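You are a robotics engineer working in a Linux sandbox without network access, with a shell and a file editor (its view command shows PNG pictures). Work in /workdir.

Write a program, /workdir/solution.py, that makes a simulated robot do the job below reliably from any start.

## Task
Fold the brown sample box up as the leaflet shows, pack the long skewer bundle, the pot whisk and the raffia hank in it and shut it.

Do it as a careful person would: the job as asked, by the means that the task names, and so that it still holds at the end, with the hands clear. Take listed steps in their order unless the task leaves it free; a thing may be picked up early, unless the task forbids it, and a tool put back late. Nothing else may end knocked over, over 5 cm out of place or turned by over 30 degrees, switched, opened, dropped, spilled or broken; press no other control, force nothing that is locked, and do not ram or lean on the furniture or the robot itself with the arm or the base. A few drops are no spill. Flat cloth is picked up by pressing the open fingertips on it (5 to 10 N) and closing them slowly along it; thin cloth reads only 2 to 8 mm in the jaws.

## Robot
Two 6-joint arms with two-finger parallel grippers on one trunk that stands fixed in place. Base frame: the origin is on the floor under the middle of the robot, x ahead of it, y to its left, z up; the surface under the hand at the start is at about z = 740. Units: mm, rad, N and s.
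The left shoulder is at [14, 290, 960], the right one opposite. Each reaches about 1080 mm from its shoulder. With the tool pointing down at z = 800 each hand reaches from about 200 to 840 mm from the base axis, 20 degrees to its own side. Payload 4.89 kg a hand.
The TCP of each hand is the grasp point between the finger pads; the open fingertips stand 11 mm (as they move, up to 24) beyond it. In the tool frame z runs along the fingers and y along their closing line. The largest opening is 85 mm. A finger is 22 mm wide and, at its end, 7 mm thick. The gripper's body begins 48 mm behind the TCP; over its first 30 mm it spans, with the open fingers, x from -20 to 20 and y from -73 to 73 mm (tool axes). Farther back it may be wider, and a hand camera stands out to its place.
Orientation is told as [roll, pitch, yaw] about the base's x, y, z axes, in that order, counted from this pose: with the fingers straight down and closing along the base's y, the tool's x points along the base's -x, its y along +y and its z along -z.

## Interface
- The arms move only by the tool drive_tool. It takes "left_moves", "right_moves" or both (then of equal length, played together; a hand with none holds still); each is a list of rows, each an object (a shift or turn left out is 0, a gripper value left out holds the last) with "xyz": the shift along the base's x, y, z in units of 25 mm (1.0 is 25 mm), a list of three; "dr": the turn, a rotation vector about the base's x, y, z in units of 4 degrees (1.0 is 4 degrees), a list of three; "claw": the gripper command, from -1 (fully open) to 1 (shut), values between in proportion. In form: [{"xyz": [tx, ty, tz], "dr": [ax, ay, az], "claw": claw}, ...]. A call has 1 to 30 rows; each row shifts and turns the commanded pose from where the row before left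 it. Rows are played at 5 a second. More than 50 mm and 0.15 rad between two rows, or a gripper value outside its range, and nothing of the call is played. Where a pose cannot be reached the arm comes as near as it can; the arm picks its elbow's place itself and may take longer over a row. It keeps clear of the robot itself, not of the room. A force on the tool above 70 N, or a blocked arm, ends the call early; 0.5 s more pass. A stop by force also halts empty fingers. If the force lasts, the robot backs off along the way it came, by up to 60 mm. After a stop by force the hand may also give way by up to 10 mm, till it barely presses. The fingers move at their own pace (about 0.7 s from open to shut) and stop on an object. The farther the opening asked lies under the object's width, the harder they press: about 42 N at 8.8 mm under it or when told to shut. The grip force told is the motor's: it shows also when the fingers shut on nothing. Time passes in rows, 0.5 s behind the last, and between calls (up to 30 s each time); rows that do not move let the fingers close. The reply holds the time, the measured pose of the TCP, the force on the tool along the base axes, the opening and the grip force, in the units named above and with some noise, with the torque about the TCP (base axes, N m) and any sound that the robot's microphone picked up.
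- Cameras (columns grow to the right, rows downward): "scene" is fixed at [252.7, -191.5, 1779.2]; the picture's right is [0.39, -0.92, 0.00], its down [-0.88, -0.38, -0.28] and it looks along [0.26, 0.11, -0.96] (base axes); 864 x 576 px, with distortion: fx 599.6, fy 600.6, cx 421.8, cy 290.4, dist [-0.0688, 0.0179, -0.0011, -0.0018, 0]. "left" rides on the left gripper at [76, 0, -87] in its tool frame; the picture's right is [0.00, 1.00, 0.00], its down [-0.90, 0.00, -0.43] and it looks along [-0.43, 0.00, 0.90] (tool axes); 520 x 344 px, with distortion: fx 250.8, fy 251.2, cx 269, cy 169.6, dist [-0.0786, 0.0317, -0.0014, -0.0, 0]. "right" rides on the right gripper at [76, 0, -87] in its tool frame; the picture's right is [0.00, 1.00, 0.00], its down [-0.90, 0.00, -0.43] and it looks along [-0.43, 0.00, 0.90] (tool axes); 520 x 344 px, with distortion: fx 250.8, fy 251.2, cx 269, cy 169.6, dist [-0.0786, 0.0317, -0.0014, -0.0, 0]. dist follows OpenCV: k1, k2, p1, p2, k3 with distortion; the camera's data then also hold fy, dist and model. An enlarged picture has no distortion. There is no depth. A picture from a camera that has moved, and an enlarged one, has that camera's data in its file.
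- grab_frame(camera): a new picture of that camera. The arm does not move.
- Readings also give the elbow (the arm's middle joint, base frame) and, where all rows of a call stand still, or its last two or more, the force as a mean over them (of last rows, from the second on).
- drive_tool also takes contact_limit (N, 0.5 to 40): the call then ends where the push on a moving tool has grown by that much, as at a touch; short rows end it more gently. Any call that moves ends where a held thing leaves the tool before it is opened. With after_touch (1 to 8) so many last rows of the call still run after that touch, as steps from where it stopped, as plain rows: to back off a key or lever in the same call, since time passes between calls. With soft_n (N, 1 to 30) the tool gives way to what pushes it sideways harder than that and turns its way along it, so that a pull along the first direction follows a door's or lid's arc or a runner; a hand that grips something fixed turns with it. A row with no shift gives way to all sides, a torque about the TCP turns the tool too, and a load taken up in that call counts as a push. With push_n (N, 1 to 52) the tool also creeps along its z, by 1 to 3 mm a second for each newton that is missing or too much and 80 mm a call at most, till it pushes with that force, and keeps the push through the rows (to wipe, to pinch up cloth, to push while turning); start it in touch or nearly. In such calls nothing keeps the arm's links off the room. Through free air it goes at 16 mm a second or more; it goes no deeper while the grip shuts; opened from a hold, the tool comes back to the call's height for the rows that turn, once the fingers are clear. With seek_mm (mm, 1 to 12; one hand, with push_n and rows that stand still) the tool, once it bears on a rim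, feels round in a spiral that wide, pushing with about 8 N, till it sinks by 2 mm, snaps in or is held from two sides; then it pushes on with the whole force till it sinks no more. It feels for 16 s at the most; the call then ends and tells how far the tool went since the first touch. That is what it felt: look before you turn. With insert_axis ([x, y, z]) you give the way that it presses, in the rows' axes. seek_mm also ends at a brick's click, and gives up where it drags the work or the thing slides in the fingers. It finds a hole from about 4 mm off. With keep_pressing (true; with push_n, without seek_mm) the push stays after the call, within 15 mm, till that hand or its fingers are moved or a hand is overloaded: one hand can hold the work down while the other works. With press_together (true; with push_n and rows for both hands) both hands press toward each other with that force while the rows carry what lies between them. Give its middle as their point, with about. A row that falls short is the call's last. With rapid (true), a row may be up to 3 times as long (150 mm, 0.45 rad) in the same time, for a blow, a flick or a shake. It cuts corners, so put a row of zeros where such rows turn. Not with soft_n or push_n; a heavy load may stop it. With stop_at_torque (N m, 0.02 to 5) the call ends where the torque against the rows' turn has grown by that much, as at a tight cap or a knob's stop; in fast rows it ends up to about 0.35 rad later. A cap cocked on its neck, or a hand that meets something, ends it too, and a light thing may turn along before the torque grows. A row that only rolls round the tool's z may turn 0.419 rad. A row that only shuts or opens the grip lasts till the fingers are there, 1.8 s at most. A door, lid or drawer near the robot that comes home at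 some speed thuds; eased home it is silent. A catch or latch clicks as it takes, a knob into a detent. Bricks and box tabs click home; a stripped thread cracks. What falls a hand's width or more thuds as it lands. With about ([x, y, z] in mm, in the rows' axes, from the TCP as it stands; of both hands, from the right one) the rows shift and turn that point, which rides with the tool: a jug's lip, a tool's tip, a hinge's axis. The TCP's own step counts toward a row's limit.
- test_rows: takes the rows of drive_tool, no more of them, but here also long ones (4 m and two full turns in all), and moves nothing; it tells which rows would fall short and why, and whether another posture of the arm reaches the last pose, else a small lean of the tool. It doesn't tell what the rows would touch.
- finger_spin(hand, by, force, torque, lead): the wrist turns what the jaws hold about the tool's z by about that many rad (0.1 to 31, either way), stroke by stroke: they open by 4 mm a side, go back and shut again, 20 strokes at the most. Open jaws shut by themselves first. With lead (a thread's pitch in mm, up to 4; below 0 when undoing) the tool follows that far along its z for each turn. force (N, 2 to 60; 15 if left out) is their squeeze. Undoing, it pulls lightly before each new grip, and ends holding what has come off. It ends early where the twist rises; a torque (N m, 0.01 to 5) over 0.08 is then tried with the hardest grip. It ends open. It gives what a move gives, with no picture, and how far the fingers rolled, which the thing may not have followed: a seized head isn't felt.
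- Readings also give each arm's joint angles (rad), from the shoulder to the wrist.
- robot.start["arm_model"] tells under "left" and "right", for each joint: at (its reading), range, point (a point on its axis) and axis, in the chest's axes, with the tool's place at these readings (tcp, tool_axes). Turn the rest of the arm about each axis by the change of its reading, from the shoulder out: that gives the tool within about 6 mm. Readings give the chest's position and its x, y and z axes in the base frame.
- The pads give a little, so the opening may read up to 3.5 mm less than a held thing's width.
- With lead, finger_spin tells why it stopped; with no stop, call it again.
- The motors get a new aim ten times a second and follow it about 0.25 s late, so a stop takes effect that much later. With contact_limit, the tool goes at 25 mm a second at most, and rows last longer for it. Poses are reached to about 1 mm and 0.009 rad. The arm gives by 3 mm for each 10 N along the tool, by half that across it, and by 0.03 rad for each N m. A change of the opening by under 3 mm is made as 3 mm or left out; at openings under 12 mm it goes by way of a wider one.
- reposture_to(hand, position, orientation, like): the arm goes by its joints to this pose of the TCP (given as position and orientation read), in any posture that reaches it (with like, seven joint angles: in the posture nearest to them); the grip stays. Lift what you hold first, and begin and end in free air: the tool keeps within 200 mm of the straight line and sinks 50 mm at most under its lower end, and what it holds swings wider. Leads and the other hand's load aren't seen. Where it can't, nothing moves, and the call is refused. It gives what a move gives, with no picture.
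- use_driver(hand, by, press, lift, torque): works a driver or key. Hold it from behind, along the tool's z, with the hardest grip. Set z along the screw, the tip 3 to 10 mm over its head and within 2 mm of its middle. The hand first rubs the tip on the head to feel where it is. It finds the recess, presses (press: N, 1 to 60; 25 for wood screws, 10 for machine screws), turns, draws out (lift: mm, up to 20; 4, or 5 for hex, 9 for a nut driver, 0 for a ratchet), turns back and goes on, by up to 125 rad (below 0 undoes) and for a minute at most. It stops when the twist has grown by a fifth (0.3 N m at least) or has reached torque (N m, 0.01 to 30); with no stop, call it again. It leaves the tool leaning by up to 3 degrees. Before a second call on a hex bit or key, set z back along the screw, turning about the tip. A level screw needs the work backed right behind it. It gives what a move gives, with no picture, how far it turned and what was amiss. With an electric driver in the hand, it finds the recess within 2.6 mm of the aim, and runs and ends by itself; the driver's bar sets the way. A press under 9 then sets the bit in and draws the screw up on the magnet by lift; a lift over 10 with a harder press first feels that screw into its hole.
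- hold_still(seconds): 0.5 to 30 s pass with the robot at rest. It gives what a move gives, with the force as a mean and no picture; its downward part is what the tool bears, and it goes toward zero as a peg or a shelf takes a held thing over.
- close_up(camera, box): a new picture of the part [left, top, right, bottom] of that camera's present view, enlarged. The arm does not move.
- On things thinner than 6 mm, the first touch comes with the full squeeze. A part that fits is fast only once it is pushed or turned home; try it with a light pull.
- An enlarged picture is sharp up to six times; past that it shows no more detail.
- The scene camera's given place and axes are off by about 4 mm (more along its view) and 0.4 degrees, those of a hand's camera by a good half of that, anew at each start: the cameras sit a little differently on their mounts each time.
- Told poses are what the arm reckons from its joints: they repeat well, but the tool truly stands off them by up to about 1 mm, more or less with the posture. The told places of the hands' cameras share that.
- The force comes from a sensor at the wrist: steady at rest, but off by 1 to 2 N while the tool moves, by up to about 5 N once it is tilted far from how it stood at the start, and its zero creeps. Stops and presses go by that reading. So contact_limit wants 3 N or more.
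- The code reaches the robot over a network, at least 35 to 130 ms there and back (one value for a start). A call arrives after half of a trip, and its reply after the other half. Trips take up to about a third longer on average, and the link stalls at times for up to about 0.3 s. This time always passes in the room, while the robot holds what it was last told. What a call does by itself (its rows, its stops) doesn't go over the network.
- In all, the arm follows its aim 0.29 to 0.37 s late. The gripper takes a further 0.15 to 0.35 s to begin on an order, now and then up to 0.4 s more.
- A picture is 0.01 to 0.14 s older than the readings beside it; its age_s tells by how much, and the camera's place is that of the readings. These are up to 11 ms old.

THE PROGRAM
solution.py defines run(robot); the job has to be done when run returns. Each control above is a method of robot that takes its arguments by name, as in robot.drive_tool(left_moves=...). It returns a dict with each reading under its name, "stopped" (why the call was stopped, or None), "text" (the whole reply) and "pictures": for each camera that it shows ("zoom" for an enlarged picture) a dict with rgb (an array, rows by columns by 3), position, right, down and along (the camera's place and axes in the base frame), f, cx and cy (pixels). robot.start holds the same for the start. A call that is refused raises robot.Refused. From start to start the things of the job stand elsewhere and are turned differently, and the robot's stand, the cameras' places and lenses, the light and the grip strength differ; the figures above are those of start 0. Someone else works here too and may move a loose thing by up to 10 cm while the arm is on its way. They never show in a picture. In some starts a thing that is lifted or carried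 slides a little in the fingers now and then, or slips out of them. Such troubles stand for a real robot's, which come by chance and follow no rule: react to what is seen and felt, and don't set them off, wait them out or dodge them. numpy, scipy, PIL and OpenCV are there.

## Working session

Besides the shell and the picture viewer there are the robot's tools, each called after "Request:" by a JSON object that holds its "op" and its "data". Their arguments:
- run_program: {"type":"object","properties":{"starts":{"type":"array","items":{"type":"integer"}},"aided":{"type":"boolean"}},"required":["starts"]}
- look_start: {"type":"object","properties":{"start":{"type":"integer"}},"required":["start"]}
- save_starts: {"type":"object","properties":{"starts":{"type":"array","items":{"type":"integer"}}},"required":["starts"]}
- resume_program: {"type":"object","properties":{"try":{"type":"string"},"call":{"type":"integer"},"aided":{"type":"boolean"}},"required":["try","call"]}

Start 0 reads:
t: 0.0
left_position: [550.9, 101.8, 1061.7]
left_orientation: [0.0, 0.0, 0.0]
left_contact_force: [0.0, 0.0, 0.0]
left_torque: [0.0, 0.0, 0.0]
left_opening: 85.2
left_finger_force: 0.1
left_joint angles: [0.344, 0.199, 0.0, 1.559, 1.758, 1.571, 0.344]
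left_elbow: [137.0, 385.1, 1377.1]
right_position: [637.2, -398.1, 1024.9]
right_orientation: [0.002, -0.003, -0.002]
right_contact_force: [0.0, 0.0, 0.0]
right_torque: [0.0, 0.0, 0.0]
right_opening: 85.2
right_finger_force: 0.1
right_joint angles: [-0.197, 0.201, 0.0, 1.653, 1.857, 1.569, -0.195]
right_elbow: [144.9, -430.2, 1376.0]
chest position: [-0.1, -0.2, 960.1]
chest axes: [[1.0, 0.0, 0.0], [0.0, 1.0, 0.0], [0.0, 0.0, 1.0]]
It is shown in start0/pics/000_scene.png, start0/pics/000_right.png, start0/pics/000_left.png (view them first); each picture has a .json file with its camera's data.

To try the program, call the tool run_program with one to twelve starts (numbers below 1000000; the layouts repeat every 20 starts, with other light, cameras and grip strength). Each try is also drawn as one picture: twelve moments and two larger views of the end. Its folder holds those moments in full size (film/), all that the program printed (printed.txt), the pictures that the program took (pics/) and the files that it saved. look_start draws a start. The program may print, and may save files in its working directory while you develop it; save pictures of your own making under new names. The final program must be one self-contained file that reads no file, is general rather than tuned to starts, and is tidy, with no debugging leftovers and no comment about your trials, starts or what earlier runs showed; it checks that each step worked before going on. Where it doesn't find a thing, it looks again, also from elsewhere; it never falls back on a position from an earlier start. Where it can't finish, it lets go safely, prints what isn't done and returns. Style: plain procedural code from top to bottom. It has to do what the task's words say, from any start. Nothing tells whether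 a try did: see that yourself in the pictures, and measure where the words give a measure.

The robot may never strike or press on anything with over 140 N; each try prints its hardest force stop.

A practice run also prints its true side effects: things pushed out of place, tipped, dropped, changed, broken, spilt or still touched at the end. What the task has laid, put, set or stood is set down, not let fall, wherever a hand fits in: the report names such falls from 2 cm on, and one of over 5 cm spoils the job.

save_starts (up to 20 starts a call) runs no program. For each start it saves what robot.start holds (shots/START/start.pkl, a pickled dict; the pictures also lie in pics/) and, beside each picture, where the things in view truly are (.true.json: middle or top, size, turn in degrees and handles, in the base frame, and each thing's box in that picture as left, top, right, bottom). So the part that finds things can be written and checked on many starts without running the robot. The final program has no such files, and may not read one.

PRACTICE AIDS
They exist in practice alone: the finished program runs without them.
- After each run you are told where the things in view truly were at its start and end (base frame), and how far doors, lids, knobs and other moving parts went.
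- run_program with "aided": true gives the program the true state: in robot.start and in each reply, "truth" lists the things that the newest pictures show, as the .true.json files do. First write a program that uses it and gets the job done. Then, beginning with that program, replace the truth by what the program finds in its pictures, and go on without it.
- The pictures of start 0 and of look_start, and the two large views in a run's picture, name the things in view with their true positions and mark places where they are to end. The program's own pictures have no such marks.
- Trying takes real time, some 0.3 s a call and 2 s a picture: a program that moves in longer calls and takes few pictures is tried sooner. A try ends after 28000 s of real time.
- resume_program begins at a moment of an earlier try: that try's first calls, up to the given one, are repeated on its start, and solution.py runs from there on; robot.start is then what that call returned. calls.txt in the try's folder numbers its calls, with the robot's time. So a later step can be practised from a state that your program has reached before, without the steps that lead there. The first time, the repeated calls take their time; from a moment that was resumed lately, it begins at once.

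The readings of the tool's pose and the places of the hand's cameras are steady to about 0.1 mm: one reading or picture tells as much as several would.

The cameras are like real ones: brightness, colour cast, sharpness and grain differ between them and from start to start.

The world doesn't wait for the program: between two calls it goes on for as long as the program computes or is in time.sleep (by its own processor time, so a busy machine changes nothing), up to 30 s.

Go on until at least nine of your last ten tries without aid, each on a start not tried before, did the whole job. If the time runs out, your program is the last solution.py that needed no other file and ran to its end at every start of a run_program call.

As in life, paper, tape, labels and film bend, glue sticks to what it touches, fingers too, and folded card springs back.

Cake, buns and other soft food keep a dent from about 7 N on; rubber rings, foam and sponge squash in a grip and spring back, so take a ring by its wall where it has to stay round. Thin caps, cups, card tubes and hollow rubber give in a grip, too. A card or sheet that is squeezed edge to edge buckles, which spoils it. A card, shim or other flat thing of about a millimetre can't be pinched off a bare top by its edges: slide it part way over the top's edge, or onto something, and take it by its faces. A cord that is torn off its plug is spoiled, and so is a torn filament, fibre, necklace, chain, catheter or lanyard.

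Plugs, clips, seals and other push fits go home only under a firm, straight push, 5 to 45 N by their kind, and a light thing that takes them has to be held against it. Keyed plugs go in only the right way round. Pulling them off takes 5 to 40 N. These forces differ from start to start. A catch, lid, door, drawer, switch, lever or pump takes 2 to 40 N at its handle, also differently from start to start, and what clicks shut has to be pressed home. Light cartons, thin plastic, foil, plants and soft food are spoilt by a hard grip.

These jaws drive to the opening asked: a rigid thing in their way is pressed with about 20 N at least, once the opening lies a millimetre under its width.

```bash
cd /workdir; ls -laR . | head -50; cat start0/pics/*.json; nproc; free -g; python3 -c "import cv2, numpy, scipy; print(cv2.__version__, numpy.__version__, scipy.__version__)"; python3 --version
```

```text
.:
total 16
drwxr-xr-x  4 agent agent 4096 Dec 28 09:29 .
drwxr-xr-x 22 root  root  4096 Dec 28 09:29 ..
drwxr-xr-x  2 agent agent 4096 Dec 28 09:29 pics
drwxr-xr-x  3 agent agent 4096 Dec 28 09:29 start0

./pics:
total 8
drwxr-xr-x 2 agent agent 4096 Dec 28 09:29 .
drwxr-xr-x 4 agent agent 4096 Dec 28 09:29 ..

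./start0:
total 12
drwxr-xr-x 3 agent agent 4096 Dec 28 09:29 .
drwxr-xr-x 4 agent agent 4096 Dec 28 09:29 ..
drwxr-xr-x 2 agent agent 4096 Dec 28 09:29 pics

./start0/pics:
total 1164
drwxr-xr-x 2 agent agent   4096 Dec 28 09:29 .
drwxr-xr-x 3 agent agent   4096 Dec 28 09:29 ..
-rw-r--r-- 1 agent agent    267 Jan  1  1970 000_left.json
-rw-r--r-- 1 agent agent 273721 Jan  1  1970 000_left.png
-rw-r--r-- 1 agent agent    271 Jan  1  1970 000_right.json
-rw-r--r-- 1 agent agent 265181 Jan  1  1970 000_right.png
-rw-r--r-- 1 agent agent    276 Jan  1  1970 000_scene.json
-rw-r--r-- 1 agent agent 627438 Jan  1  1970 000_scene.png
{"position": [476.7, 101.4, 1147.8], "right": [-0.0001, 1.0, 0.0002], "down": [0.9027, 0.0, 0.4302], "along": [0.4302, 0.0003, -0.9027], "f": 250.8, "cx": 269.0, "cy": 169.6, "fy": 251.2, "dist": [-0.0786, 0.0317, -0.0014, -0.0, 0], "model": "radial", "age_s": 0.034}{"position": [561.4, -397.9, 1110.8], "right": [0.0018, 1.0, 0.0017], "down": [0.9013, -0.0023, 0.4333], "along": [0.4333, 0.0007, -0.9013], "f": 250.8, "cx": 269.0, "cy": 169.6, "fy": 251.2, "dist": [-0.0786, 0.0317, -0.0014, -0.0, 0], "model": "radial", "age_s": 0.016}{"position": [252.7, -191.5, 1779.2], "right": [0.3934, -0.9194, 0.0], "down": [-0.8821, -0.3774, -0.282], "along": [0.2592, 0.1109, -0.9594], "f": 599.6, "cx": 421.8, "cy": 290.4, "fy": 600.6, "dist": [-0.0688, 0.0179, -0.0011, -0.0018, 0], "model": "radial", "age_s": 0.019}2
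               total        used        free      shared  buff/cache   available
Mem:               3           0           3           0           0           3
Swap:              0           0           0
4.12.0 2.3.5 1.16.1
Python 3.13.15
```

View /workdir/start0/pics/000_scene.png

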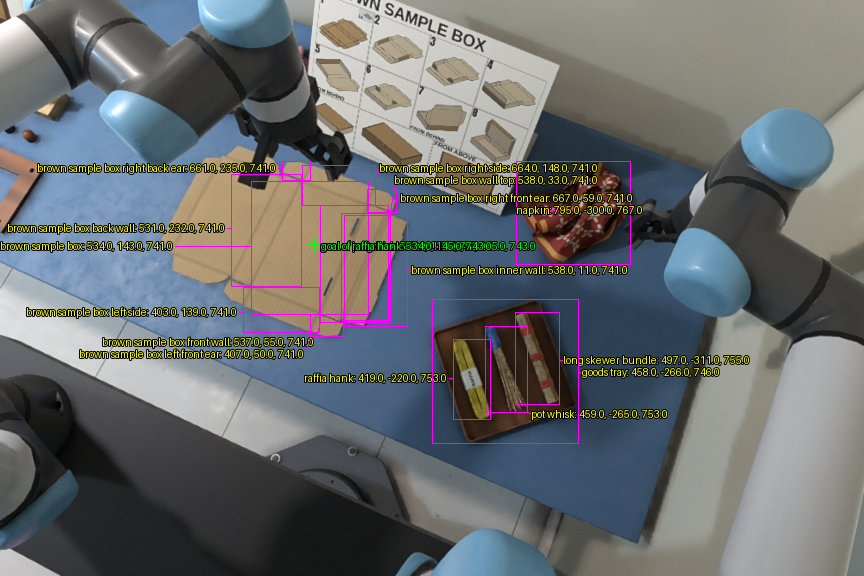

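View /workdir/start0/pics/000_right.png

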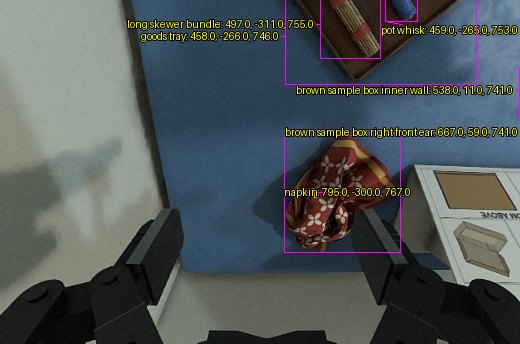

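View /workdir/start0/pics/000_left.png

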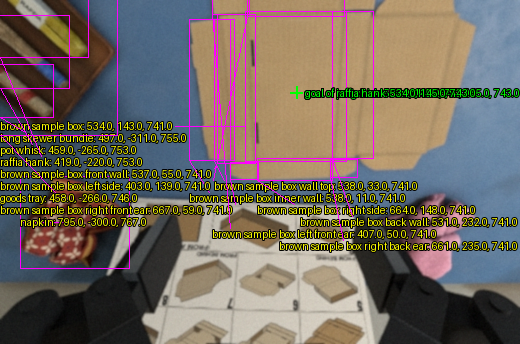

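Request:
{"op": "save_starts", "data": {"starts": [0,1,2,3,4,5,6,7,8,9,10,11,12,13,14,15,16,17,18,19]}}

```text
shots/0: start.pkl, pics/000_scene.true.json, pics/000_right.true.json, pics/000_left.true.json
shots/1: start.pkl, pics/000_scene.true.json, pics/000_right.true.json, pics/000_left.true.json
shots/2: start.pkl, pics/000_scene.true.json, pics/000_right.true.json, pics/000_left.true.json
shots/3: start.pkl, pics/000_scene.true.json, pics/000_right.true.json, pics/000_left.true.json
shots/4: start.pkl, pics/000_scene.true.json, pics/000_right.true.json, pics/000_left.true.json
shots/5: start.pkl, pics/000_scene.true.json, pics/000_right.true.json, pics/000_left.true.json
shots/6: start.pkl, pics/000_scene.true.json, pics/000_right.true.json, pics/000_left.true.json
shots/7: start.pkl, pics/000_scene.true.json, pics/000_right.true.json, pics/000_left.true.json
shots/8: start.pkl, pics/000_scene.true.json, pics/000_right.true.json, pics/000_left.true.json
shots/9: start.pkl, pics/000_scene.true.json, pics/000_right.true.json, pics/000_left.true.json
shots/10: start.pkl, pics/000_scene.true.json, pics/000_right.true.json, pics/000_left.true.json
shots/11: start.pkl, pics/000_scene.true.json, pics/000_right.true.json, pics/000_left.true.json
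shots/12: start.pkl, pics/000_scene.true.json, pics/000_right.true.json, pics/000_left.true.json
shots/13: start.pkl, pics/000_scene.true.json, pics/000_right.true.json, pics/000_left.true.json
shots/14: start.pkl, pics/000_scene.true.json, pics/000_right.true.json, pics/000_left.true.json
shots/15: start.pkl, pics/000_scene.true.json, pics/000_right.true.json, pics/000_left.true.json
shots/16: start.pkl, pics/000_scene.true.json, pics/000_right.true.json, pics/000_left.true.json
shots/17: start.pkl, pics/000_scene.true.json, pics/000_right.true.json, pics/000_left.true.json
shots/18: start.pkl, pics/000_scene.true.json, pics/000_right.true.json, pics/000_left.true.json
shots/19: start.pkl, pics/000_scene.true.json, pics/000_right.true.json, pics/000_left.true.json
```

```bash
cd /workdir; ls shots/0 shots/0/pics; cat shots/0/pics/000_scene.true.json; echo; python3 -c "
import pickle
s=pickle.load(open('shots/0/start.pkl','rb'))
for k,v in s.items():
    if k=='pictures':
        for c,p in v.items():
            print(c,{a:(b.shape if hasattr(b,'shape') and b.ndim>1 else b) for a,b in p.items()})
    else: print(k,':',v)
"
```

```text
shots/0:
pics
start.pkl

shots/0/pics:
000_left.json
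000_left.png
000_left.true.json
000_right.json
000_right.png
000_right.true.json
000_scene.json
000_scene.png
000_scene.true.json
{"time_s": 0.0, "things": [{"name": "brown sample box", "centre": [534.0, 143.0, 741.0], "size": [223.0, 138.0, 3.0], "yaw": 2.0, "tilt": 0, "foot_top_z": [740.0, 743.0], "box": [251, 181, 368, 314]}, {"name": "long skewer bundle", "centre": [497.0, -311.0, 755.0], "size": [160.0, 23.0, 23.0], "yaw": 41.0, "tilt": 0, "foot_top_z": [744.0, 767.0], "box": [515, 312, 559, 404]}, {"name": "brown sample box inside", "top": [534.0, 145.0, 743.0], "size": [196.0, 101.0], "yaw": 2.0}, {"name": "pot whisk", "centre": [459.0, -265.0, 753.0], "size": [147.0, 32.0, 18.0], "yaw": 41.0, "tilt": 0, "foot_top_z": [743.0, 762.0], "box": [485, 326, 527, 412]}, {"name": "raffia hank", "centre": [419.0, -220.0, 753.0], "size": [140.0, 28.0, 18.0], "yaw": 41.0, "tilt": 0, "foot_top_z": [744.0, 762.0], "box": [453, 339, 490, 419]}, {"name": "napkin", "centre": [795.0, -300.0, 767.0], "corners": [[670.0, -291.0, 761.0], [799.0, -373.0, 790.0], [899.0, -293.0, 759.0], [762.0, -174.0, 749.0]], "top_z": 816.0, "own_corners": [[794.0, -337.0, 740.0], [844.0, -298.0, 741.0], [762.0, -174.0, 749.0], [694.0, -282.0, 740.0]], "lies_open": 0.22, "box": [516, 161, 630, 264]}, {"name": "brown sample box front wall", "centre": [537.0, 55.0, 741.0], "moves": "turns", "axis": [-1.0, -0.03, 0.0], "pivot": [536.0, 74.0, 741.0], "now": -0.0, "shut_open": [90.0, 0.0], "box": [320, 205, 388, 322]}, {"name": "brown sample box wall top", "centre": [538.0, 33.0, 741.0], "moves": "turns", "axis": [-1.0, -0.03, 0.0], "pivot": [538.0, 36.0, 741.0], "now": -0.0, "shut_open": [90.0, 0.0], "box": [341, 213, 390, 320]}, {"name": "brown sample box inner wall", "centre": [538.0, 11.0, 741.0], "handles":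 [[539.0, 0.0, 741.0]], "moves": "turns", "axis": [-1.0, -0.03, 0.0], "pivot": [538.0, 30.0, 741.0], "now": 0.0, "shut_open": [90.0, 0.0], "box": [344, 215, 407, 326]}, {"name": "brown sample box right side", "centre": [664.0, 148.0, 741.0], "moves": "turns", "axis": [0.03, -1.0, 0.0], "pivot": [645.0, 147.0, 741.0], "now": 0.0, "shut_open": [90.0, 0.0], "box": [302, 165, 375, 205]}, {"name": "brown sample box right front ear", "centre": [667.0, 59.0, 741.0], "handles": [[664.0, 41.0, 741.0]], "moves": "turns", "axis": [-1.0, -0.03, 0.0], "pivot": [667.0, 82.0, 741.0], "now": 0.0, "shut_open": [90.0, 0.0], "box": [367, 189, 396, 212]}, {"name": "brown sample box back wall", "centre": [531.0, 232.0, 741.0], "moves": "turns", "axis": [1.0, 0.03, 0.0], "pivot": [532.0, 212.0, 741.0], "now": -0.0, "shut_open": [90.0, 0.0], "box": [231, 174, 301, 286]}, {"name": "brown sample box left side", "centre": [403.0, 139.0, 741.0], "moves": "turns", "axis": [-0.03, 1.0, 0.0], "pivot": [422.0, 140.0, 741.0], "now": 0.0, "shut_open": [90.0, 0.0], "box": [243, 287, 319, 332]}, {"name": "brown sample box left front ear", "centre": [407.0, 50.0, 741.0], "handles": [[415.0, 33.0, 741.0]], "moves": "turns", "axis": [-1.0, -0.03, 0.0], "pivot": [405.0, 73.0, 741.0], "now": 0.0, "shut_open": [90.0, 0.0], "box": [310, 314, 343, 336]}, {"name": "goods tray", "centre": [458.0, -266.0, 746.0], "size": [200.0, 200.0, 12.0], "yaw": 41.0, "tilt": 0, "foot_top_z": [740.0, 752.0], "box": [432, 299, 578, 443]}, {"name": "brown sample box right back ear", "centre": [661.0, 235.0, 741.0], "handles": [[657.0, 251.0, 741.0]], "moves": "turns", "axis": [1.0, 0.03, 0.0], "pivot": [663.0, 214.0, 741.0], "now": 0.0, "shut_open": [90.0, 0.0], "box": [282, 161, 310, 180]}]}
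stopped : None
text : t: 0.0
left_position: [550.9, 101.8, 1061.7]
left_orientation: [0.0, 0.0, 0.0]
left_contact_force: [0.0, 0.0, 0.0]
left_torque: [0.0, 0.0, 0.0]
left_opening: 85.2
left_finger_force: 0.1
left_joint angles: [0.344, 0.199, 0.0, 1.559, 1.758, 1.571, 0.344]
left_elbow: [137.0, 385.1, 1377.1]
right_position: [637.2, -398.1, 1024.9]
right_orientation: [0.002, -0.003, -0.002]
right_contact_force: [0.0, 0.0, 0.0]
right_torque: [0.0, 0.0, 0.0]
right_opening: 85.2
right_finger_force: 0.1
right_joint angles: [-0.197, 0.201, 0.0, 1.653, 1.857, 1.569, -0.195]
right_elbow: [144.9, -430.2, 1376.0]
chest position: [-0.1, -0.2, 960.1]
chest axes: [[1.0, 0.0, 0.0], [0.0, 1.0, 0.0], [0.0, 0.0, 1.0]]
t : 0.0
left_position : [550.9, 101.8, 1061.7]
left_orientation : [0.0, 0.0, 0.0]
left_contact_force : [0.0, 0.0, 0.0]
left_torque : [0.0, 0.0, 0.0]
left_opening : 85.2
left_finger_force : 0.1
left_joint angles : [0.344, 0.199, 0.0, 1.559, 1.758, 1.571, 0.344]
left_elbow : [137.0, 385.1, 1377.1]
right_position : [637.2, -398.1, 1024.9]
right_orientation : [0.002, -0.003, -0.002]
right_contact_force : [0.0, 0.0, 0.0]
right_torque : [0.0, 0.0, 0.0]
right_opening : 85.2
right_finger_force : 0.1
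right_joint angles : [-0.197, 0.201, 0.0, 1.653, 1.857, 1.569, -0.195]
right_elbow : [144.9, -430.2, 1376.0]
chest position : [-0.1, -0.2, 960.1]
chest axes : [[1.0, 0.0, 0.0], [0.0, 1.0, 0.0], [0.0, 0.0, 1.0]]
scene {'position': array([ 252.7, -191.5, 1779.2]), 'right': array([ 0.3934, -0.9194,  0.    ]), 'down': array([-0.8821, -0.3774, -0.282 ]), 'along': array([ 0.2592,  0.1109, -0.9594]), 'f': 599.6, 'cx': 421.8, 'cy': 290.4, 'fy': 600.6, 'dist': array([-0.0688,  0.0179, -0.0011, -0.0018,  0.    ]), 'model': 'radial', 'age_s': 0.019, 'rgb': (576, 864, 3)}
right {'position': array([ 561.4, -397.9, 1110.8]), 'right': array([0.0018, 1.    , 0.0017]), 'down': array([ 0.9013, -0.0023,  0.4333]), 'along': array([ 4.333e-01,  7.000e-04, -9.013e-01]), 'f': 250.8, 'cx': 269.0, 'cy': 169.6, 'fy': 251.2, 'dist': array([-0.0786,  0.0317, -0.0014, -0.    ,  0.    ]), 'model': 'radial', 'age_s': 0.016, 'rgb': (344, 520, 3)}
left {'position': array([ 476.7,  101.4, 1147.8]), 'right': array([-1.e-04,  1.e+00,  2.e-04]), 'down': array([0.9027, 0.    , 0.4302]), 'along': array([ 4.302e-01,  3.000e-04, -9.027e-01]), 'f': 250.8, 'cx': 269.0, 'cy': 169.6, 'fy': 251.2, 'dist': array([-0.0786,  0.0317, -0.0014, -0.    ,  0.    ]), 'model': 'radial', 'age_s': 0.034, 'rgb': (344, 520, 3)}
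arm_model : {'left': {'at': [0.34383, 0.19984, 0.0, 1.5584, 1.75772, 1.57045, 0.34435], 'range': [[-2.96706, 2.96706], [-1.65806, 1.95477], [0.0, 0.0], [0.03491, 2.86234], [-1.15192, 4.76475], [-2.96706, 2.96706], [-3.05433, 3.05433]], 'point': [[60.0, 420.0, 0.0], [13.5, 290.1, 0.0], [13.5, 290.1, 0.0], [137.0, 385.0, 416.5], [499.6, 255.1, 343.5], [456.8, 135.6, 343.5], [550.9, 101.8, 243.5]], 'axis': [[0.0, 0.0, -1.0], [0.3371, 0.9415, 0.0], [0.0, 0.0, 0.0], [0.3371, 0.9415, 0.0], [-0.3371, -0.9415, 0.0], [0.9415, -0.3371, -0.0003], [0.0004, 0.0003, 1.0]], 'slides': [False, False, False, False, False, False, False], 'tcp': [550.9, 101.8, 101.5], 'tool_axes': [[-1.0, -0.0004, 0.0004], [-0.0004, 1.0, -0.0003], [-0.0004, -0.0003, -1.0]]}, 'right': {'at': [-0.19705, 0.20106, 0.0, 1.65352, 1.85686, 1.56888, -0.19548], 'range': [[-2.96706, 2.96706], [-1.65806, 1.95477], [0.0, 0.0], [0.03491, 2.86234], [-1.15192, 4.76475], [-2.96706, 2.96706], [-3.05433, 3.05433]], 'point': [[60.0, -420.0, 0.0], [87.0, -284.7, 0.0], [87.0, -284.7, 0.0], [144.6, -429.7, 416.4], [513.7, -503.4, 306.7], [538.5, -378.9, 306.7], [636.9, -398.3, 206.9]], 'axis': [[0.0, 0.0, 1.0], [0.1957, 0.9807, 0.0], [0.0, 0.0, 0.0], [0.1957, 0.9807, 0.0], [-0.1957, -0.9807, 0.0], [-0.9807, 0.1957, -0.0024], [0.0027, 0.0014, -1.0]], 'slides': [False, False, False, False, False, False, False], 'tcp': [637.2, -398.1, 64.9], 'tool_axes': [[-1.0, 0.0016, -0.0027], [0.0016, 1.0, 0.0014], [0.0027, 0.0014, -1.0]]}}
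```

```bash
cd /workdir; mkdir -p v; python3 -c "
from PIL import Image
for g in range(5):
    im=Image.new('RGB',(864*2,576*2))
    for i in range(4):
        im.paste(Image.open(f'shots/{g*4+i}/pics/000_scene.png'),((i%2)*864,(i//2)*576))
    im.save(f'v/m{g}.png')
"
```

```text
(no output)
```

View /workdir/v/m0.png

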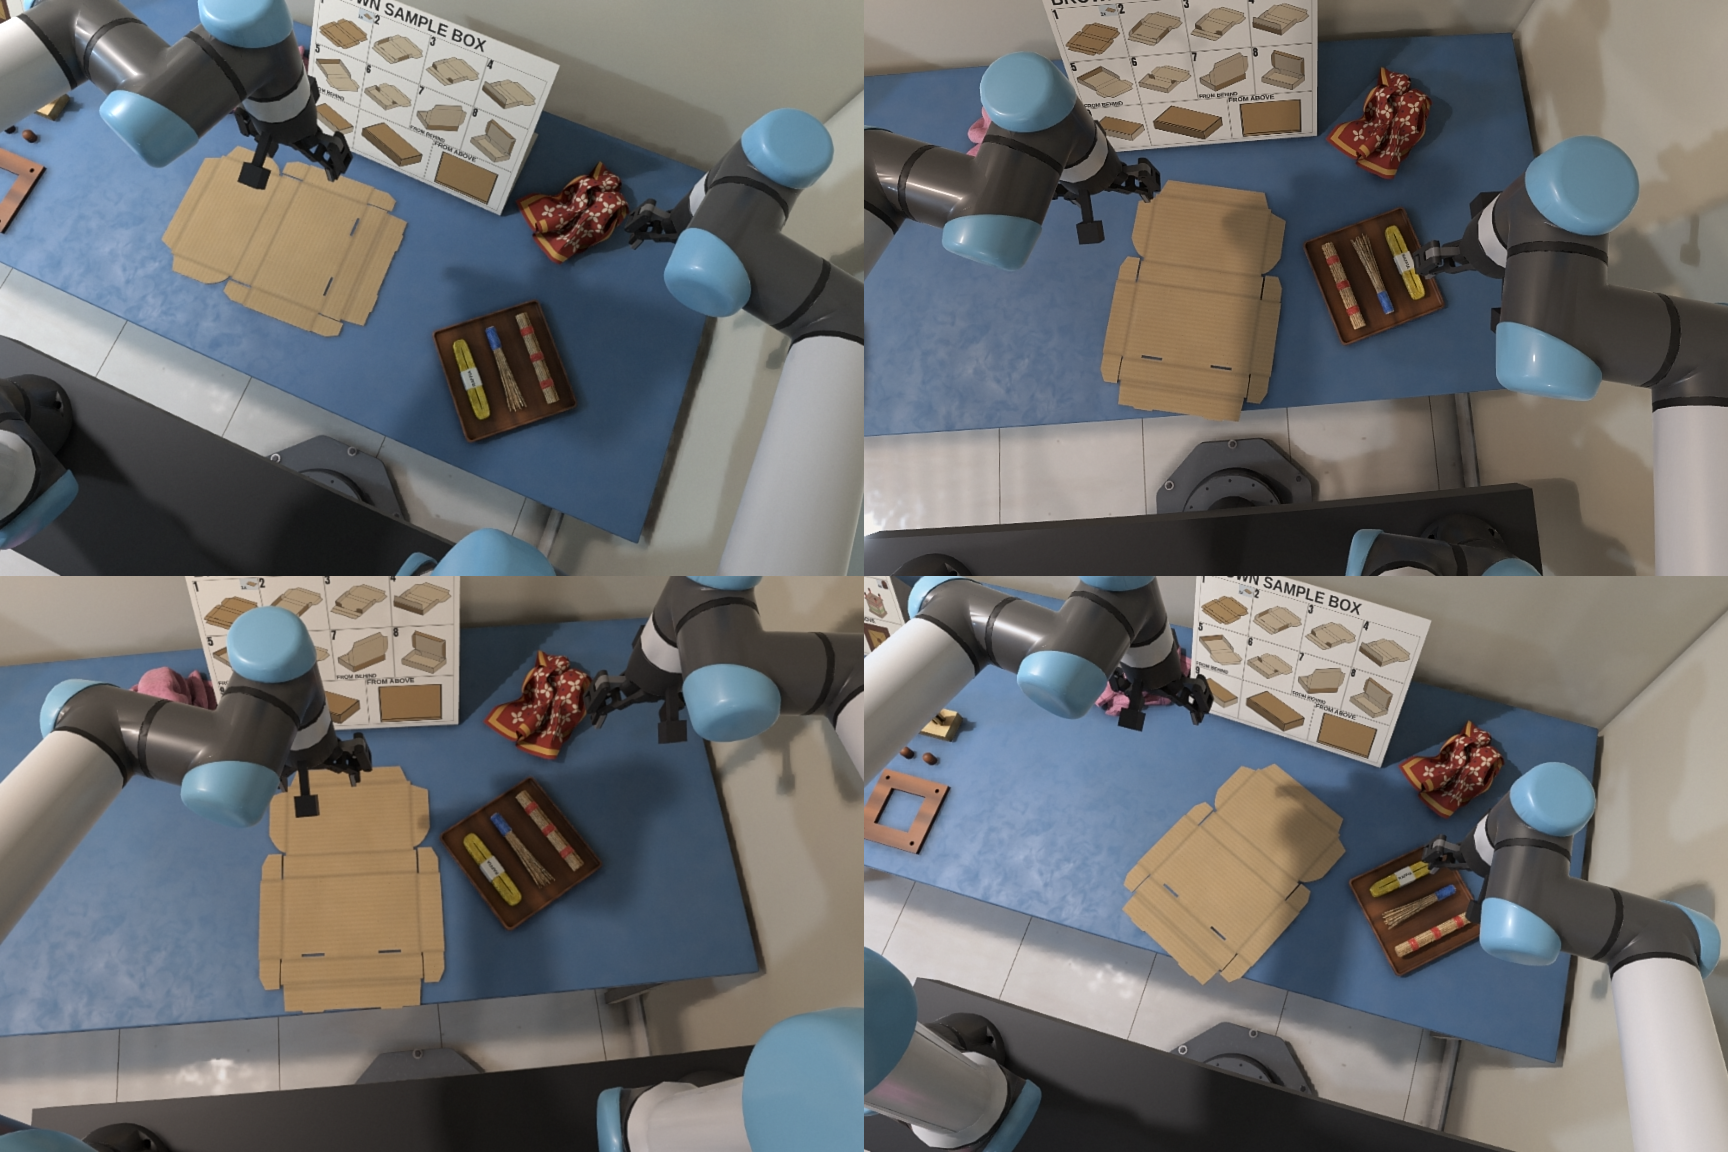

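```bash
cd /workdir; python3 -c "
import json,pickle
for i in range(20):
    t=json.load(open(f'shots/{i}/pics/000_scene.true.json'))['things']
    s=pickle.load(open(f'shots/{i}/start.pkl','rb'))
    d={x['name']:x for x in t}
    b=d['brown sample box']
    fw=d.get('brown sample box front wall',{})
    print(i,b['centre'],b['size'],b['yaw'],fw.get('axis'),'tray',d['goods tray']['centre'],d['goods tray']['yaw'],d['goods tray']['size'],[ (d[n]['size']) for n in ['long skewer bundle','pot whisk','raffia hank'] if n in d], s['chest position'])
names=set()
for i in range(20):
  for c in ['scene','left','right']:
    for x in json.load(open(f'shots/{i}/pics/000_{c}.true.json'))['things']: names.add(x['name'])
print(names)
"
python3 -c "
from PIL import Image
im=Image.new('RGB',(432*4,288*4))
for i in range(16):
    im.paste(Image.open(f'shots/{4+i}/pics/000_scene.png').resize((432,288),Image.LANCZOS),((i%4)*432,(i//4)*288))
im.save('v/m.png')
"
```

```text
0 [534.0, 143.0, 741.0] [223.0, 138.0, 3.0] 2.0 [-1.0, -0.03, 0.0] tray [458.0, -266.0, 746.0] 41.0 [200.0, 200.0, 12.0] [[160.0, 23.0, 23.0], [147.0, 32.0, 18.0], [140.0, 28.0, 18.0]] [-0.1, -0.2, 960.1]
1 [476.0, -7.0, 741.0] [223.0, 138.0, 3.0] -102.0 None tray [547.0, -337.0, 746.0] -164.0 [200.0, 200.0, 12.0] [[160.0, 23.0, 23.0], [147.0, 32.0, 18.0], [140.0, 28.0, 18.0]] [0.1, -0.1, 960.0]
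2 [427.0, 82.0, 741.0] [223.0, 138.0, 3.0] -92.0 None tray [512.0, -208.0, 746.0] 30.0 [200.0, 200.0, 12.0] [[160.0, 23.0, 23.0], [147.0, 32.0, 18.0], [140.0, 28.0, 18.0]] [0.1, 0.1, 960.0]
3 [473.0, 103.0, 741.0] [223.0, 138.0, 3.0] -116.0 None tray [540.0, -273.0, 746.0] -49.0 [200.0, 200.0, 12.0] [[160.0, 23.0, 23.0], [147.0, 32.0, 18.0], [140.0, 28.0, 18.0]] [0.0, -0.0, 960.0]
4 [397.0, 58.0, 741.0] [223.0, 138.0, 3.0] 159.0 [0.94, -0.35, 0.0] tray [455.0, -368.0, 746.0] 41.0 [200.0, 200.0, 12.0] [[160.0, 23.0, 23.0], [147.0, 32.0, 18.0], [140.0, 28.0, 18.0]] [0.0, 0.0, 959.9]
5 [384.0, 174.0, 741.0] [223.0, 138.0, 3.0] 4.0 [-1.0, -0.06, 0.0] tray [469.0, -273.0, 746.0] -16.0 [200.0, 200.0, 12.0] [[160.0, 23.0, 23.0], [147.0, 32.0, 18.0], [140.0, 28.0, 18.0]] [0.1, -0.1, 960.1]
6 [468.0, 125.0, 741.0] [223.0, 138.0, 3.0] -96.0 None tray [472.0, -206.0, 746.0] 162.0 [200.0, 200.0, 12.0] [[160.0, 23.0, 23.0], [147.0, 32.0, 18.0], [140.0, 28.0, 18.0]] [0.2, 0.0, 960.1]
7 [512.0, 115.0, 741.0] [223.0, 138.0, 3.0] -91.0 [0.01, 1.0, 0.0] tray [524.0, -296.0, 746.0] -84.0 [200.0, 200.0, 12.0] [[160.0, 23.0, 23.0], [147.0, 32.0, 18.0], [140.0, 28.0, 18.0]] [-0.1, 0.1, 960.0]
8 [482.0, 159.0, 741.0] [223.0, 138.0, 3.0] 54.0 [-0.58, -0.81, 0.0] tray [579.0, -199.0, 746.0] 96.0 [200.0, 200.0, 12.0] [[160.0, 23.0, 23.0], [147.0, 32.0, 18.0], [140.0, 28.0, 18.0]] [0.0, -0.1, 959.8]
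9 [469.0, 63.0, 741.0] [223.0, 138.0, 3.0] -160.0 [0.94, 0.34, 0.0] tray [498.0, -322.0, 746.0] 93.0 [200.0, 200.0, 12.0] [[160.0, 23.0, 23.0], [147.0, 32.0, 18.0], [140.0, 28.0, 18.0]] [0.1, 0.1, 960.1]
10 [461.0, 192.0, 741.0] [223.0, 138.0, 3.0] -37.0 None tray [513.0, -222.0, 746.0] -112.0 [200.0, 200.0, 12.0] [[160.0, 23.0, 23.0], [147.0, 32.0, 18.0], [140.0, 28.0, 18.0]] [0.1, -0.2, 960.0]
11 [421.0, 89.0, 741.0] [223.0, 138.0, 3.0] -106.0 None tray [402.0, -325.0, 746.0] 42.0 [200.0, 200.0, 12.0] [[160.0, 23.0, 23.0], [147.0, 32.0, 18.0], [140.0, 28.0, 18.0]] [0.0, 0.0, 960.0]
12 [528.0, 156.0, 741.0] [223.0, 138.0, 3.0] 31.0 None tray [469.0, -118.0, 746.0] -104.0 [200.0, 200.0, 12.0] [[160.0, 23.0, 23.0], [147.0, 32.0, 18.0], [140.0, 28.0, 18.0]] [0.0, -0.0, 960.1]
13 [488.0, 108.0, 741.0] [223.0, 138.0, 3.0] -85.0 [-0.09, 1.0, 0.0] tray [490.0, -207.0, 746.0] 102.0 [200.0, 200.0, 12.0] [[160.0, 23.0, 23.0], [147.0, 32.0, 18.0], [140.0, 28.0, 18.0]] [0.1, -0.0, 959.9]
14 [413.0, 80.0, 741.0] [223.0, 138.0, 3.0] -51.0 None tray [449.0, -290.0, 746.0] 135.0 [200.0, 200.0, 12.0] [[160.0, 23.0, 23.0], [147.0, 32.0, 18.0], [140.0, 28.0, 18.0]] [-0.0, -0.0, 960.0]Traceback (most recent call last):
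  File "<string>", line 9, in <module>
    print(i,b['centre'],b['size'],b['yaw'],fw.get('axis'),'tray',d['goods tray']['centre'],d['goods tray']['yaw'],d['goods tray']['size'],[ (d[n]['size']) for n in ['long skewer bundle','pot whisk','raffia hank'] if n in d], s['chest position'])
                                                                 ~^^^^^^^^^^^^^^
KeyError: 'goods tray'
```

View /workdir/v/m.png

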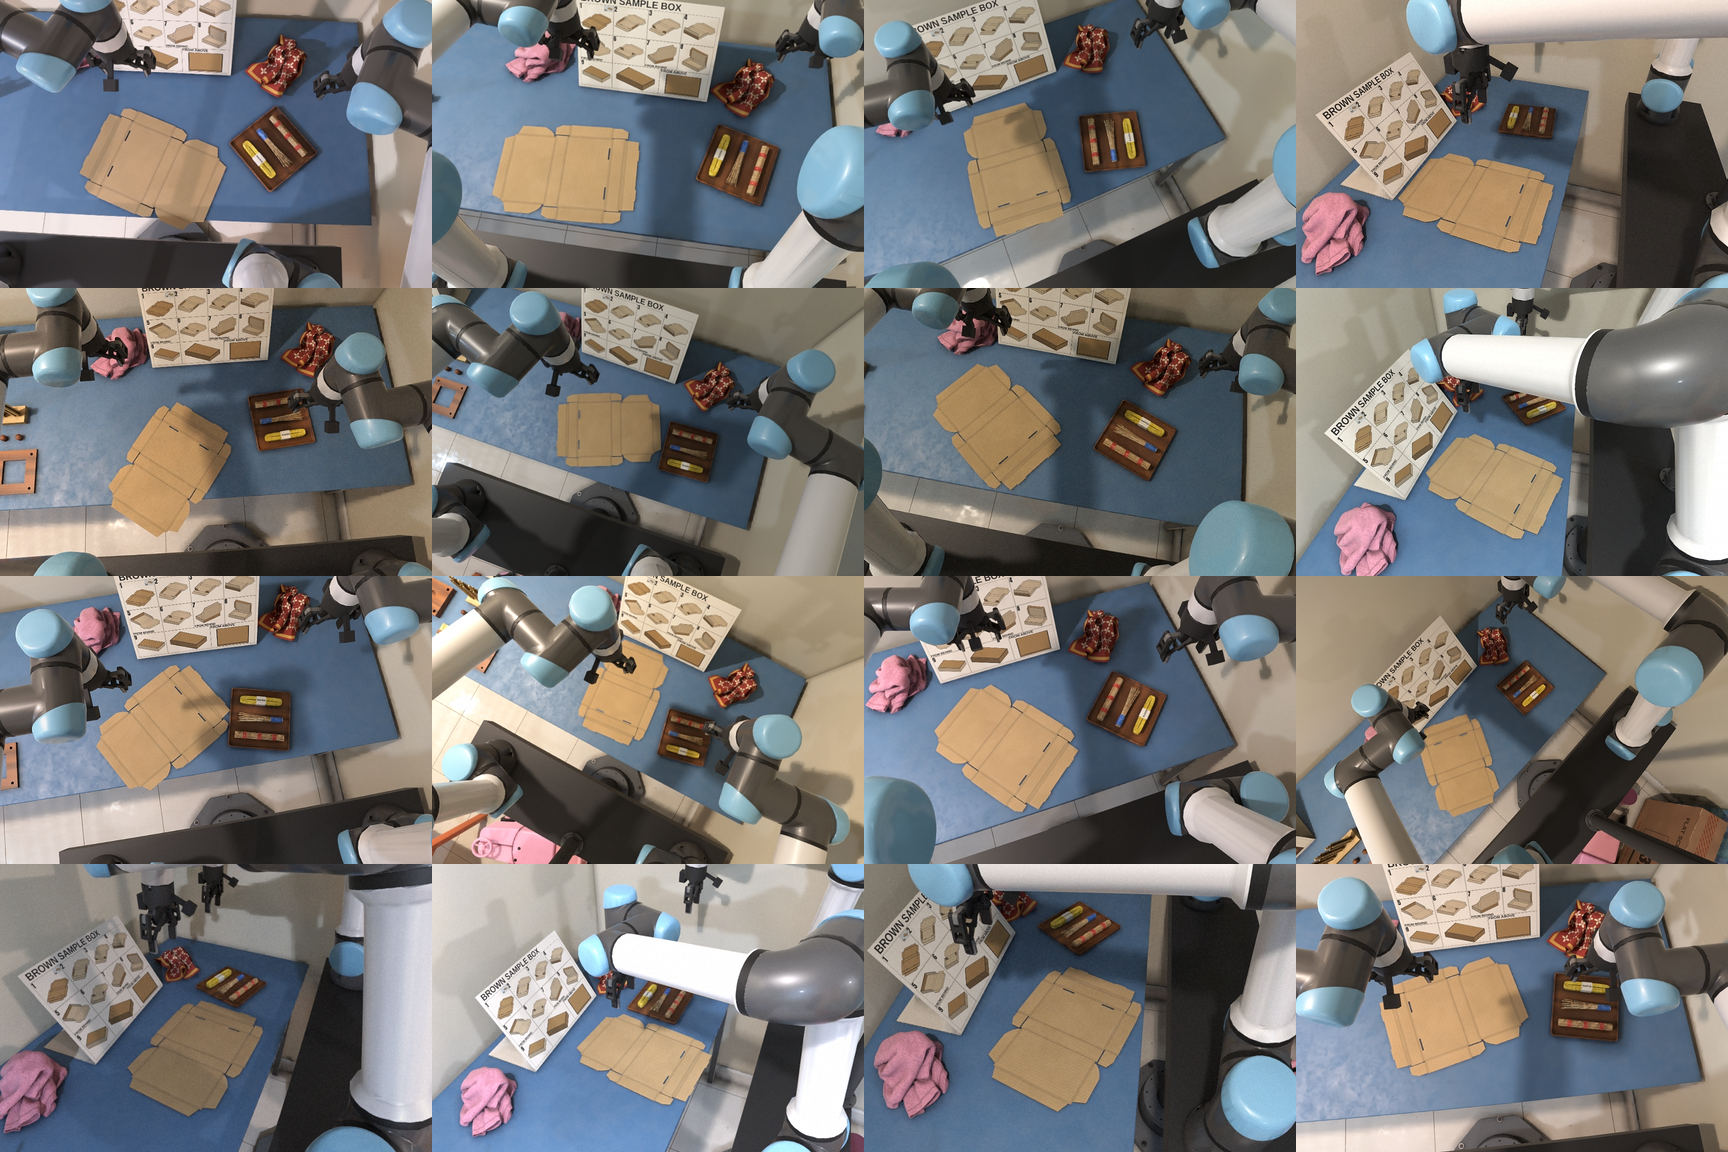

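```bash
cd /workdir; cat > solution.py <<'EOF'
import numpy as np, os, sys
def run(robot):
    print(os.getcwd(), os.listdir('.'), os.path.exists('/workdir/v'))
    print([m for m in dir(robot) if not m.startswith('_')])
    r=robot.drive_tool(left_moves=[{"xyz":[-0.5,1.5,0]}]*10)
    print(r['text']); print(r.keys()); print(r['pictures'].keys())
    print(r.get('truth'))
    r=robot.grab_frame(camera='scene')
    print(r['text']); print(r.keys())
    for b in [(310,0,440,100),(420,20,560,130),(300,60,430,160),(400,90,540,190),(300,100,440,200),(400,130,530,220)]:
        r=robot.close_up(camera='scene',box=list(b))
    print(r['text']); print({k:(v.shape if k=='rgb' else v) for k,v in r['pictures']['zoom'].items()})
    r=robot.close_up(camera='scene',box=[150,130,420,350])
EOF
python3 -c "
import json,pickle
for i in range(15,20):
    t=json.load(open(f'shots/{i}/pics/000_scene.true.json'))['things']
    d={x['name']:x for x in t}
    b=d['brown sample box']
    print(i,b['centre'],b['size'],b['yaw'],d.get('goods tray'))
names=set()
for i in range(20):
  for c in ['scene','left','right']:
    for x in json.load(open(f'shots/{i}/pics/000_{c}.true.json'))['things']: names.add(x['name'])
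print(names)
"
```

```text
15 [547.0, 204.0, 741.0] [223.0, 138.0, 3.0] 63.0 None
16 [438.0, 25.0, 741.0] [223.0, 138.0, 3.0] -3.0 {'name': 'goods tray', 'centre': [473.0, -264.0, 746.0], 'size': [200.0, 200.0, 12.0], 'yaw': -106.0, 'tilt': 0, 'foot_top_z': [740.0, 752.0], 'box': [391, 204, 534, 288]}
17 [468.0, 42.0, 741.0] [223.0, 138.0, 3.0] -95.0 None
18 [403.0, 112.0, 741.0] [223.0, 138.0, 3.0] -18.0 {'name': 'goods tray', 'centre': [458.0, -252.0, 746.0], 'size': [200.0, 200.0, 12.0], 'yaw': -126.0, 'tilt': 0, 'foot_top_z': [740.0, 752.0], 'box': [348, 75, 513, 184]}
19 [543.0, 142.0, 741.0] [223.0, 138.0, 3.0] -166.0 {'name': 'goods tray', 'centre': [534.0, -313.0, 746.0], 'size': [200.0, 200.0, 12.0], 'yaw': -102.0, 'tilt': 0, 'foot_top_z': [740.0, 752.0], 'box': [508, 217, 645, 356]}
{'raffia hank', 'brown sample box right lid wing', 'pot whisk', 'goods tray', 'brown sample box back wall', 'brown sample box lid', 'brown sample box inside', 'brown sample box left side', 'brown sample box right side', 'napkin', 'pink t-shirt', 'brown sample box right front ear', 'brown sample box front wall', 'brown sample box left lid wing', 'long skewer bundle', 'brown sample box lid flap', 'brown sample box inner wall', 'brown sample box left back ear', 'leaflet', 'brown sample box left front ear', 'brown sample box wall top', 'brown sample box', 'brown sample box right back ear'}
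```

Request:
{"op": "run_program", "data": {"starts": [0], "aided": true}}

```text
start 0: the program ran to its end; ended at 3 s after 9 calls; force stops 0; side effects: none; picture: runs/002_start0/film.png
truly, at the start (base frame, mm): brown sample box middle [534.0, 143.0, 741.0], turned 2.0 degrees; long skewer bundle middle [497.0, -311.0, 755.0], turned 41.0 degrees; brown sample box inside top [534.0, 145.0, 743.0], turned 2.0 degrees; pot whisk middle [459.0, -265.0, 753.0], turned 41.0 degrees; raffia hank middle [419.0, -220.0, 753.0], turned 41.0 degrees; napkin middle [795.0, -300.0, 767.0], its own corners [[794.0, -337.0, 740.0], [844.0, -298.0, 741.0], [762.0, -174.0, 749.0], [694.0, -282.0, 740.0]], 22% lying open; brown sample box front wall middle [537.0, 55.0, 741.0], turned to -0.0 degrees (shut 90.0, open 0.0); brown sample box wall top middle [538.0, 33.0, 741.0], turned to -0.0 degrees (shut 90.0, open 0.0); brown sample box inner wall middle [538.0, 11.0, 741.0], turned to 0.0 degrees (shut 90.0, open 0.0); brown sample box right side middle [664.0, 148.0, 741.0], turned to 0.0 degrees (shut 90.0, open 0.0); brown sample box right front ear middle [667.0, 59.0, 741.0], turned to 0.0 degrees (shut 90.0, open 0.0); brown sample box back wall middle [531.0, 232.0, 741.0], turned to -0.0 degrees (shut 90.0, open 0.0); brown sample box left side middle [403.0, 139.0, 741.0], turned to 0.0 degrees (shut 90.0, open 0.0); brown sample box left front ear middle [407.0, 50.0, 741.0], turned to 0.0 degrees (shut 90.0, open 0.0); goods tray middle [458.0, -266.0, 746.0], turned 41.0 degrees; brown sample box right back ear middle [661.0, 235.0, 741.0], turned to 0.0 degrees (shut 90.0, open 0.0)
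truly, at the end (base frame, mm): brown sample box middle [534.0, 143.0, 741.0], turned 2.0 degrees; long skewer bundle middle [497.0, -311.0, 755.0], turned 41.0 degrees; brown sample box inside top [534.0, 145.0, 743.0], turned 2.0 degrees; pot whisk middle [459.0, -265.0, 753.0], turned 41.0 degrees; raffia hank middle [419.0, -220.0, 753.0], turned 41.0 degrees; napkin middle [795.0, -300.0, 767.0], its own corners [[794.0, -337.0, 740.0], [844.0, -298.0, 741.0], [762.0, -174.0, 749.0], [694.0, -282.0, 740.0]], 22% lying open; brown sample box lid flap middle [525.0, 393.0, 741.0], turned to 0.0 degrees (shut 90.0, open 0.0); goods tray middle [458.0, -266.0, 746.0], turned 41.0 degrees; brown sample box left lid wing middle [407.0, 313.0, 741.0], turned to 0.0 degrees (shut 90.0, open 0.0); brown sample box lid middle [528.0, 315.0, 741.0], turned to 0.0 degrees (shut 90.0, open 0.0); brown sample box left back ear middle [401.0, 226.0, 741.0], turned to 0.0 degrees (shut 90.0, open 0.0); brown sample box back wall middle [531.0, 232.0, 741.0], turned to -0.0 degrees (shut 90.0, open 0.0); brown sample box right lid wing middle [649.0, 321.0, 741.0], turned to 0.0 degrees (shut 90.0, open 0.0); top frame middle [400.0, 770.0, 745.0], turned -90.0 degrees
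truly, parts that move: brown sample box front wall turns from 90 (shut) to 0 (open) degrees: -0 at the start, -0 to -0 on the way, -0 at the end; brown sample box wall top turns from 90 (shut) to 0 (open) degrees: -0 at the start, -0 to -0 on the way, -0 at the end; brown sample box inner wall turns from 90 (shut) to 0 (open) degrees: 0 at the start, 0 to 0 on the way, 0 at the end; brown sample box right side turns from 90 (shut) to 0 (open) degrees: 0 at the start, 0 to 0 on the way, 0 at the end; brown sample box right front ear turns from 90 (shut) to 0 (open) degrees: 0 at the start, 0 to 0 on the way, 0 at the end; brown sample box back wall turns from 90 (shut) to 0 (open) degrees: -0 at the start, -0 to -0 on the way, -0 at the end; brown sample box left side turns from 90 (shut) to 0 (open) degrees: 0 at the start, 0 to 0 on the way, 0 at the end; brown sample box left front ear turns from 90 (shut) to 0 (open) degrees: 0 at the start, 0 to 0 on the way, 0 at the end
'centre': [459.0, -265.0, 753.0], 'size': [147.0, 32.0, 18.0], 'yaw': 41.0, 'tilt': 0, 'foot_top_z': [743.0, 762.0]}, {'name': 'raffia hank', 'centre': [419.0, -220.0, 753.0], 'size': [140.0, 28.0, 18.0], 'yaw': 41.0, 'tilt': 0, 'foot_top_z': [744.0, 762.0]}, {'name': 'napkin', 'centre': [795.0, -300.0, 767.0], 'corners': [[670.0, -291.0, 761.0], [799.0, -373.0, 790.0], [899.0, -293.0, 759.0], [762.0, -174.0, 749.0]], 'top_z': 816.0, 'own_corners': [[794.0, -337.0, 740.0], [844.0, -298.0, 741.0], [762.0, -174.0, 749.0], [694.0, -282.0, 740.0]], 'lies_open': 0.22}, {'name': 'brown sample box lid flap', 'centre': [525.0, 393.0, 741.0], 'handles': [[525.0, 400.0, 741.0]], 'moves': 'turns', 'axis': [1.0, 0.03, 0.0], 'pivot': [526.0, 378.0, 741.0], 'now': 0.0, 'shut_open': [90.0, 0.0]}, {'name': 'goods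 tray', 'centre': [458.0, -266.0, 746.0], 'size': [200.0, 200.0, 12.0], 'yaw': 41.0, 'tilt': 0, 'foot_top_z': [740.0, 752.0]}, {'name': 'brown sample box left lid wing', 'centre': [407.0, 313.0, 741.0], 'handles': [[399.0, 321.0, 741.0]], 'moves': 'turns', 'axis': [-0.03, 1.0, 0.0], 'pivot': [421.0, 311.0, 741.0], 'now': 0.0, 'shut_open': [90.0, 0.0]}, {'name': 'brown sample box lid', 'centre': [528.0, 315.0, 741.0], 'moves': 'turns', 'axis': [1.0, 0.03, 0.0], 'pivot': [530.0, 250.0, 741.0], 'now': 0.0, 'shut_open': [90.0, 0.0]}, {'name': 'brown sample box left back ear', 'centre': [401.0, 226.0, 741.0], 'handles': [[408.0, 242.0, 741.0]], 'moves': 'turns', 'axis': [1.0, 0.03, 0.0], 'pivot': [400.0, 205.0, 741.0], 'now': 0.0, 'shut_open': [90.0, 0.0]}, {'name': 'brown sample box back wall', 'centre': [531.0, 232.0, 741.0], 'moves': 'turns', 'axis': [1.0, 0.03, 0.0], 'pivot': [532.0, 212.0, 741.0], 'now': -0.0, 'shut_open': [90.0, 0.0]}, {'name': 'brown sample box right lid wing', 'centre': [649.0, 321.0, 741.0], 'handles': [[657.0, 330.0, 741.0]], 'moves': 'turns', 'axis': [0.03, -1.0, 0.0], 'pivot': [635.0, 318.0, 741.0], 'now': 0.0, 'shut_open': [90.0, 0.0]}, {'name': 'top frame', 'centre': [400.0, 770.0, 745.0], 'size': [150.0, 150.0, 10.0], 'yaw': -90.0, 'tilt': 0, 'foot_top_z': [740.0, 750.0]}]
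taken
dict_keys(['stopped', 'text', 'taken', 'truth', 'pictures'])
6.33 times; it has an f, cx and cy of its own
{'position': array([ 252.7, -191.5, 1779.2]), 'right': array([ 0.3934, -0.9194,  0.    ]), 'down': array([-0.8821, -0.3774, -0.282 ]), 'along': array([ 0.2592,  0.1109, -0.9594]), 'f': 3798.3, 'cx': 155.4, 'cy': 1021.1, 'age_s': 0.027, 'rgb': (576, 864, 3)}
```

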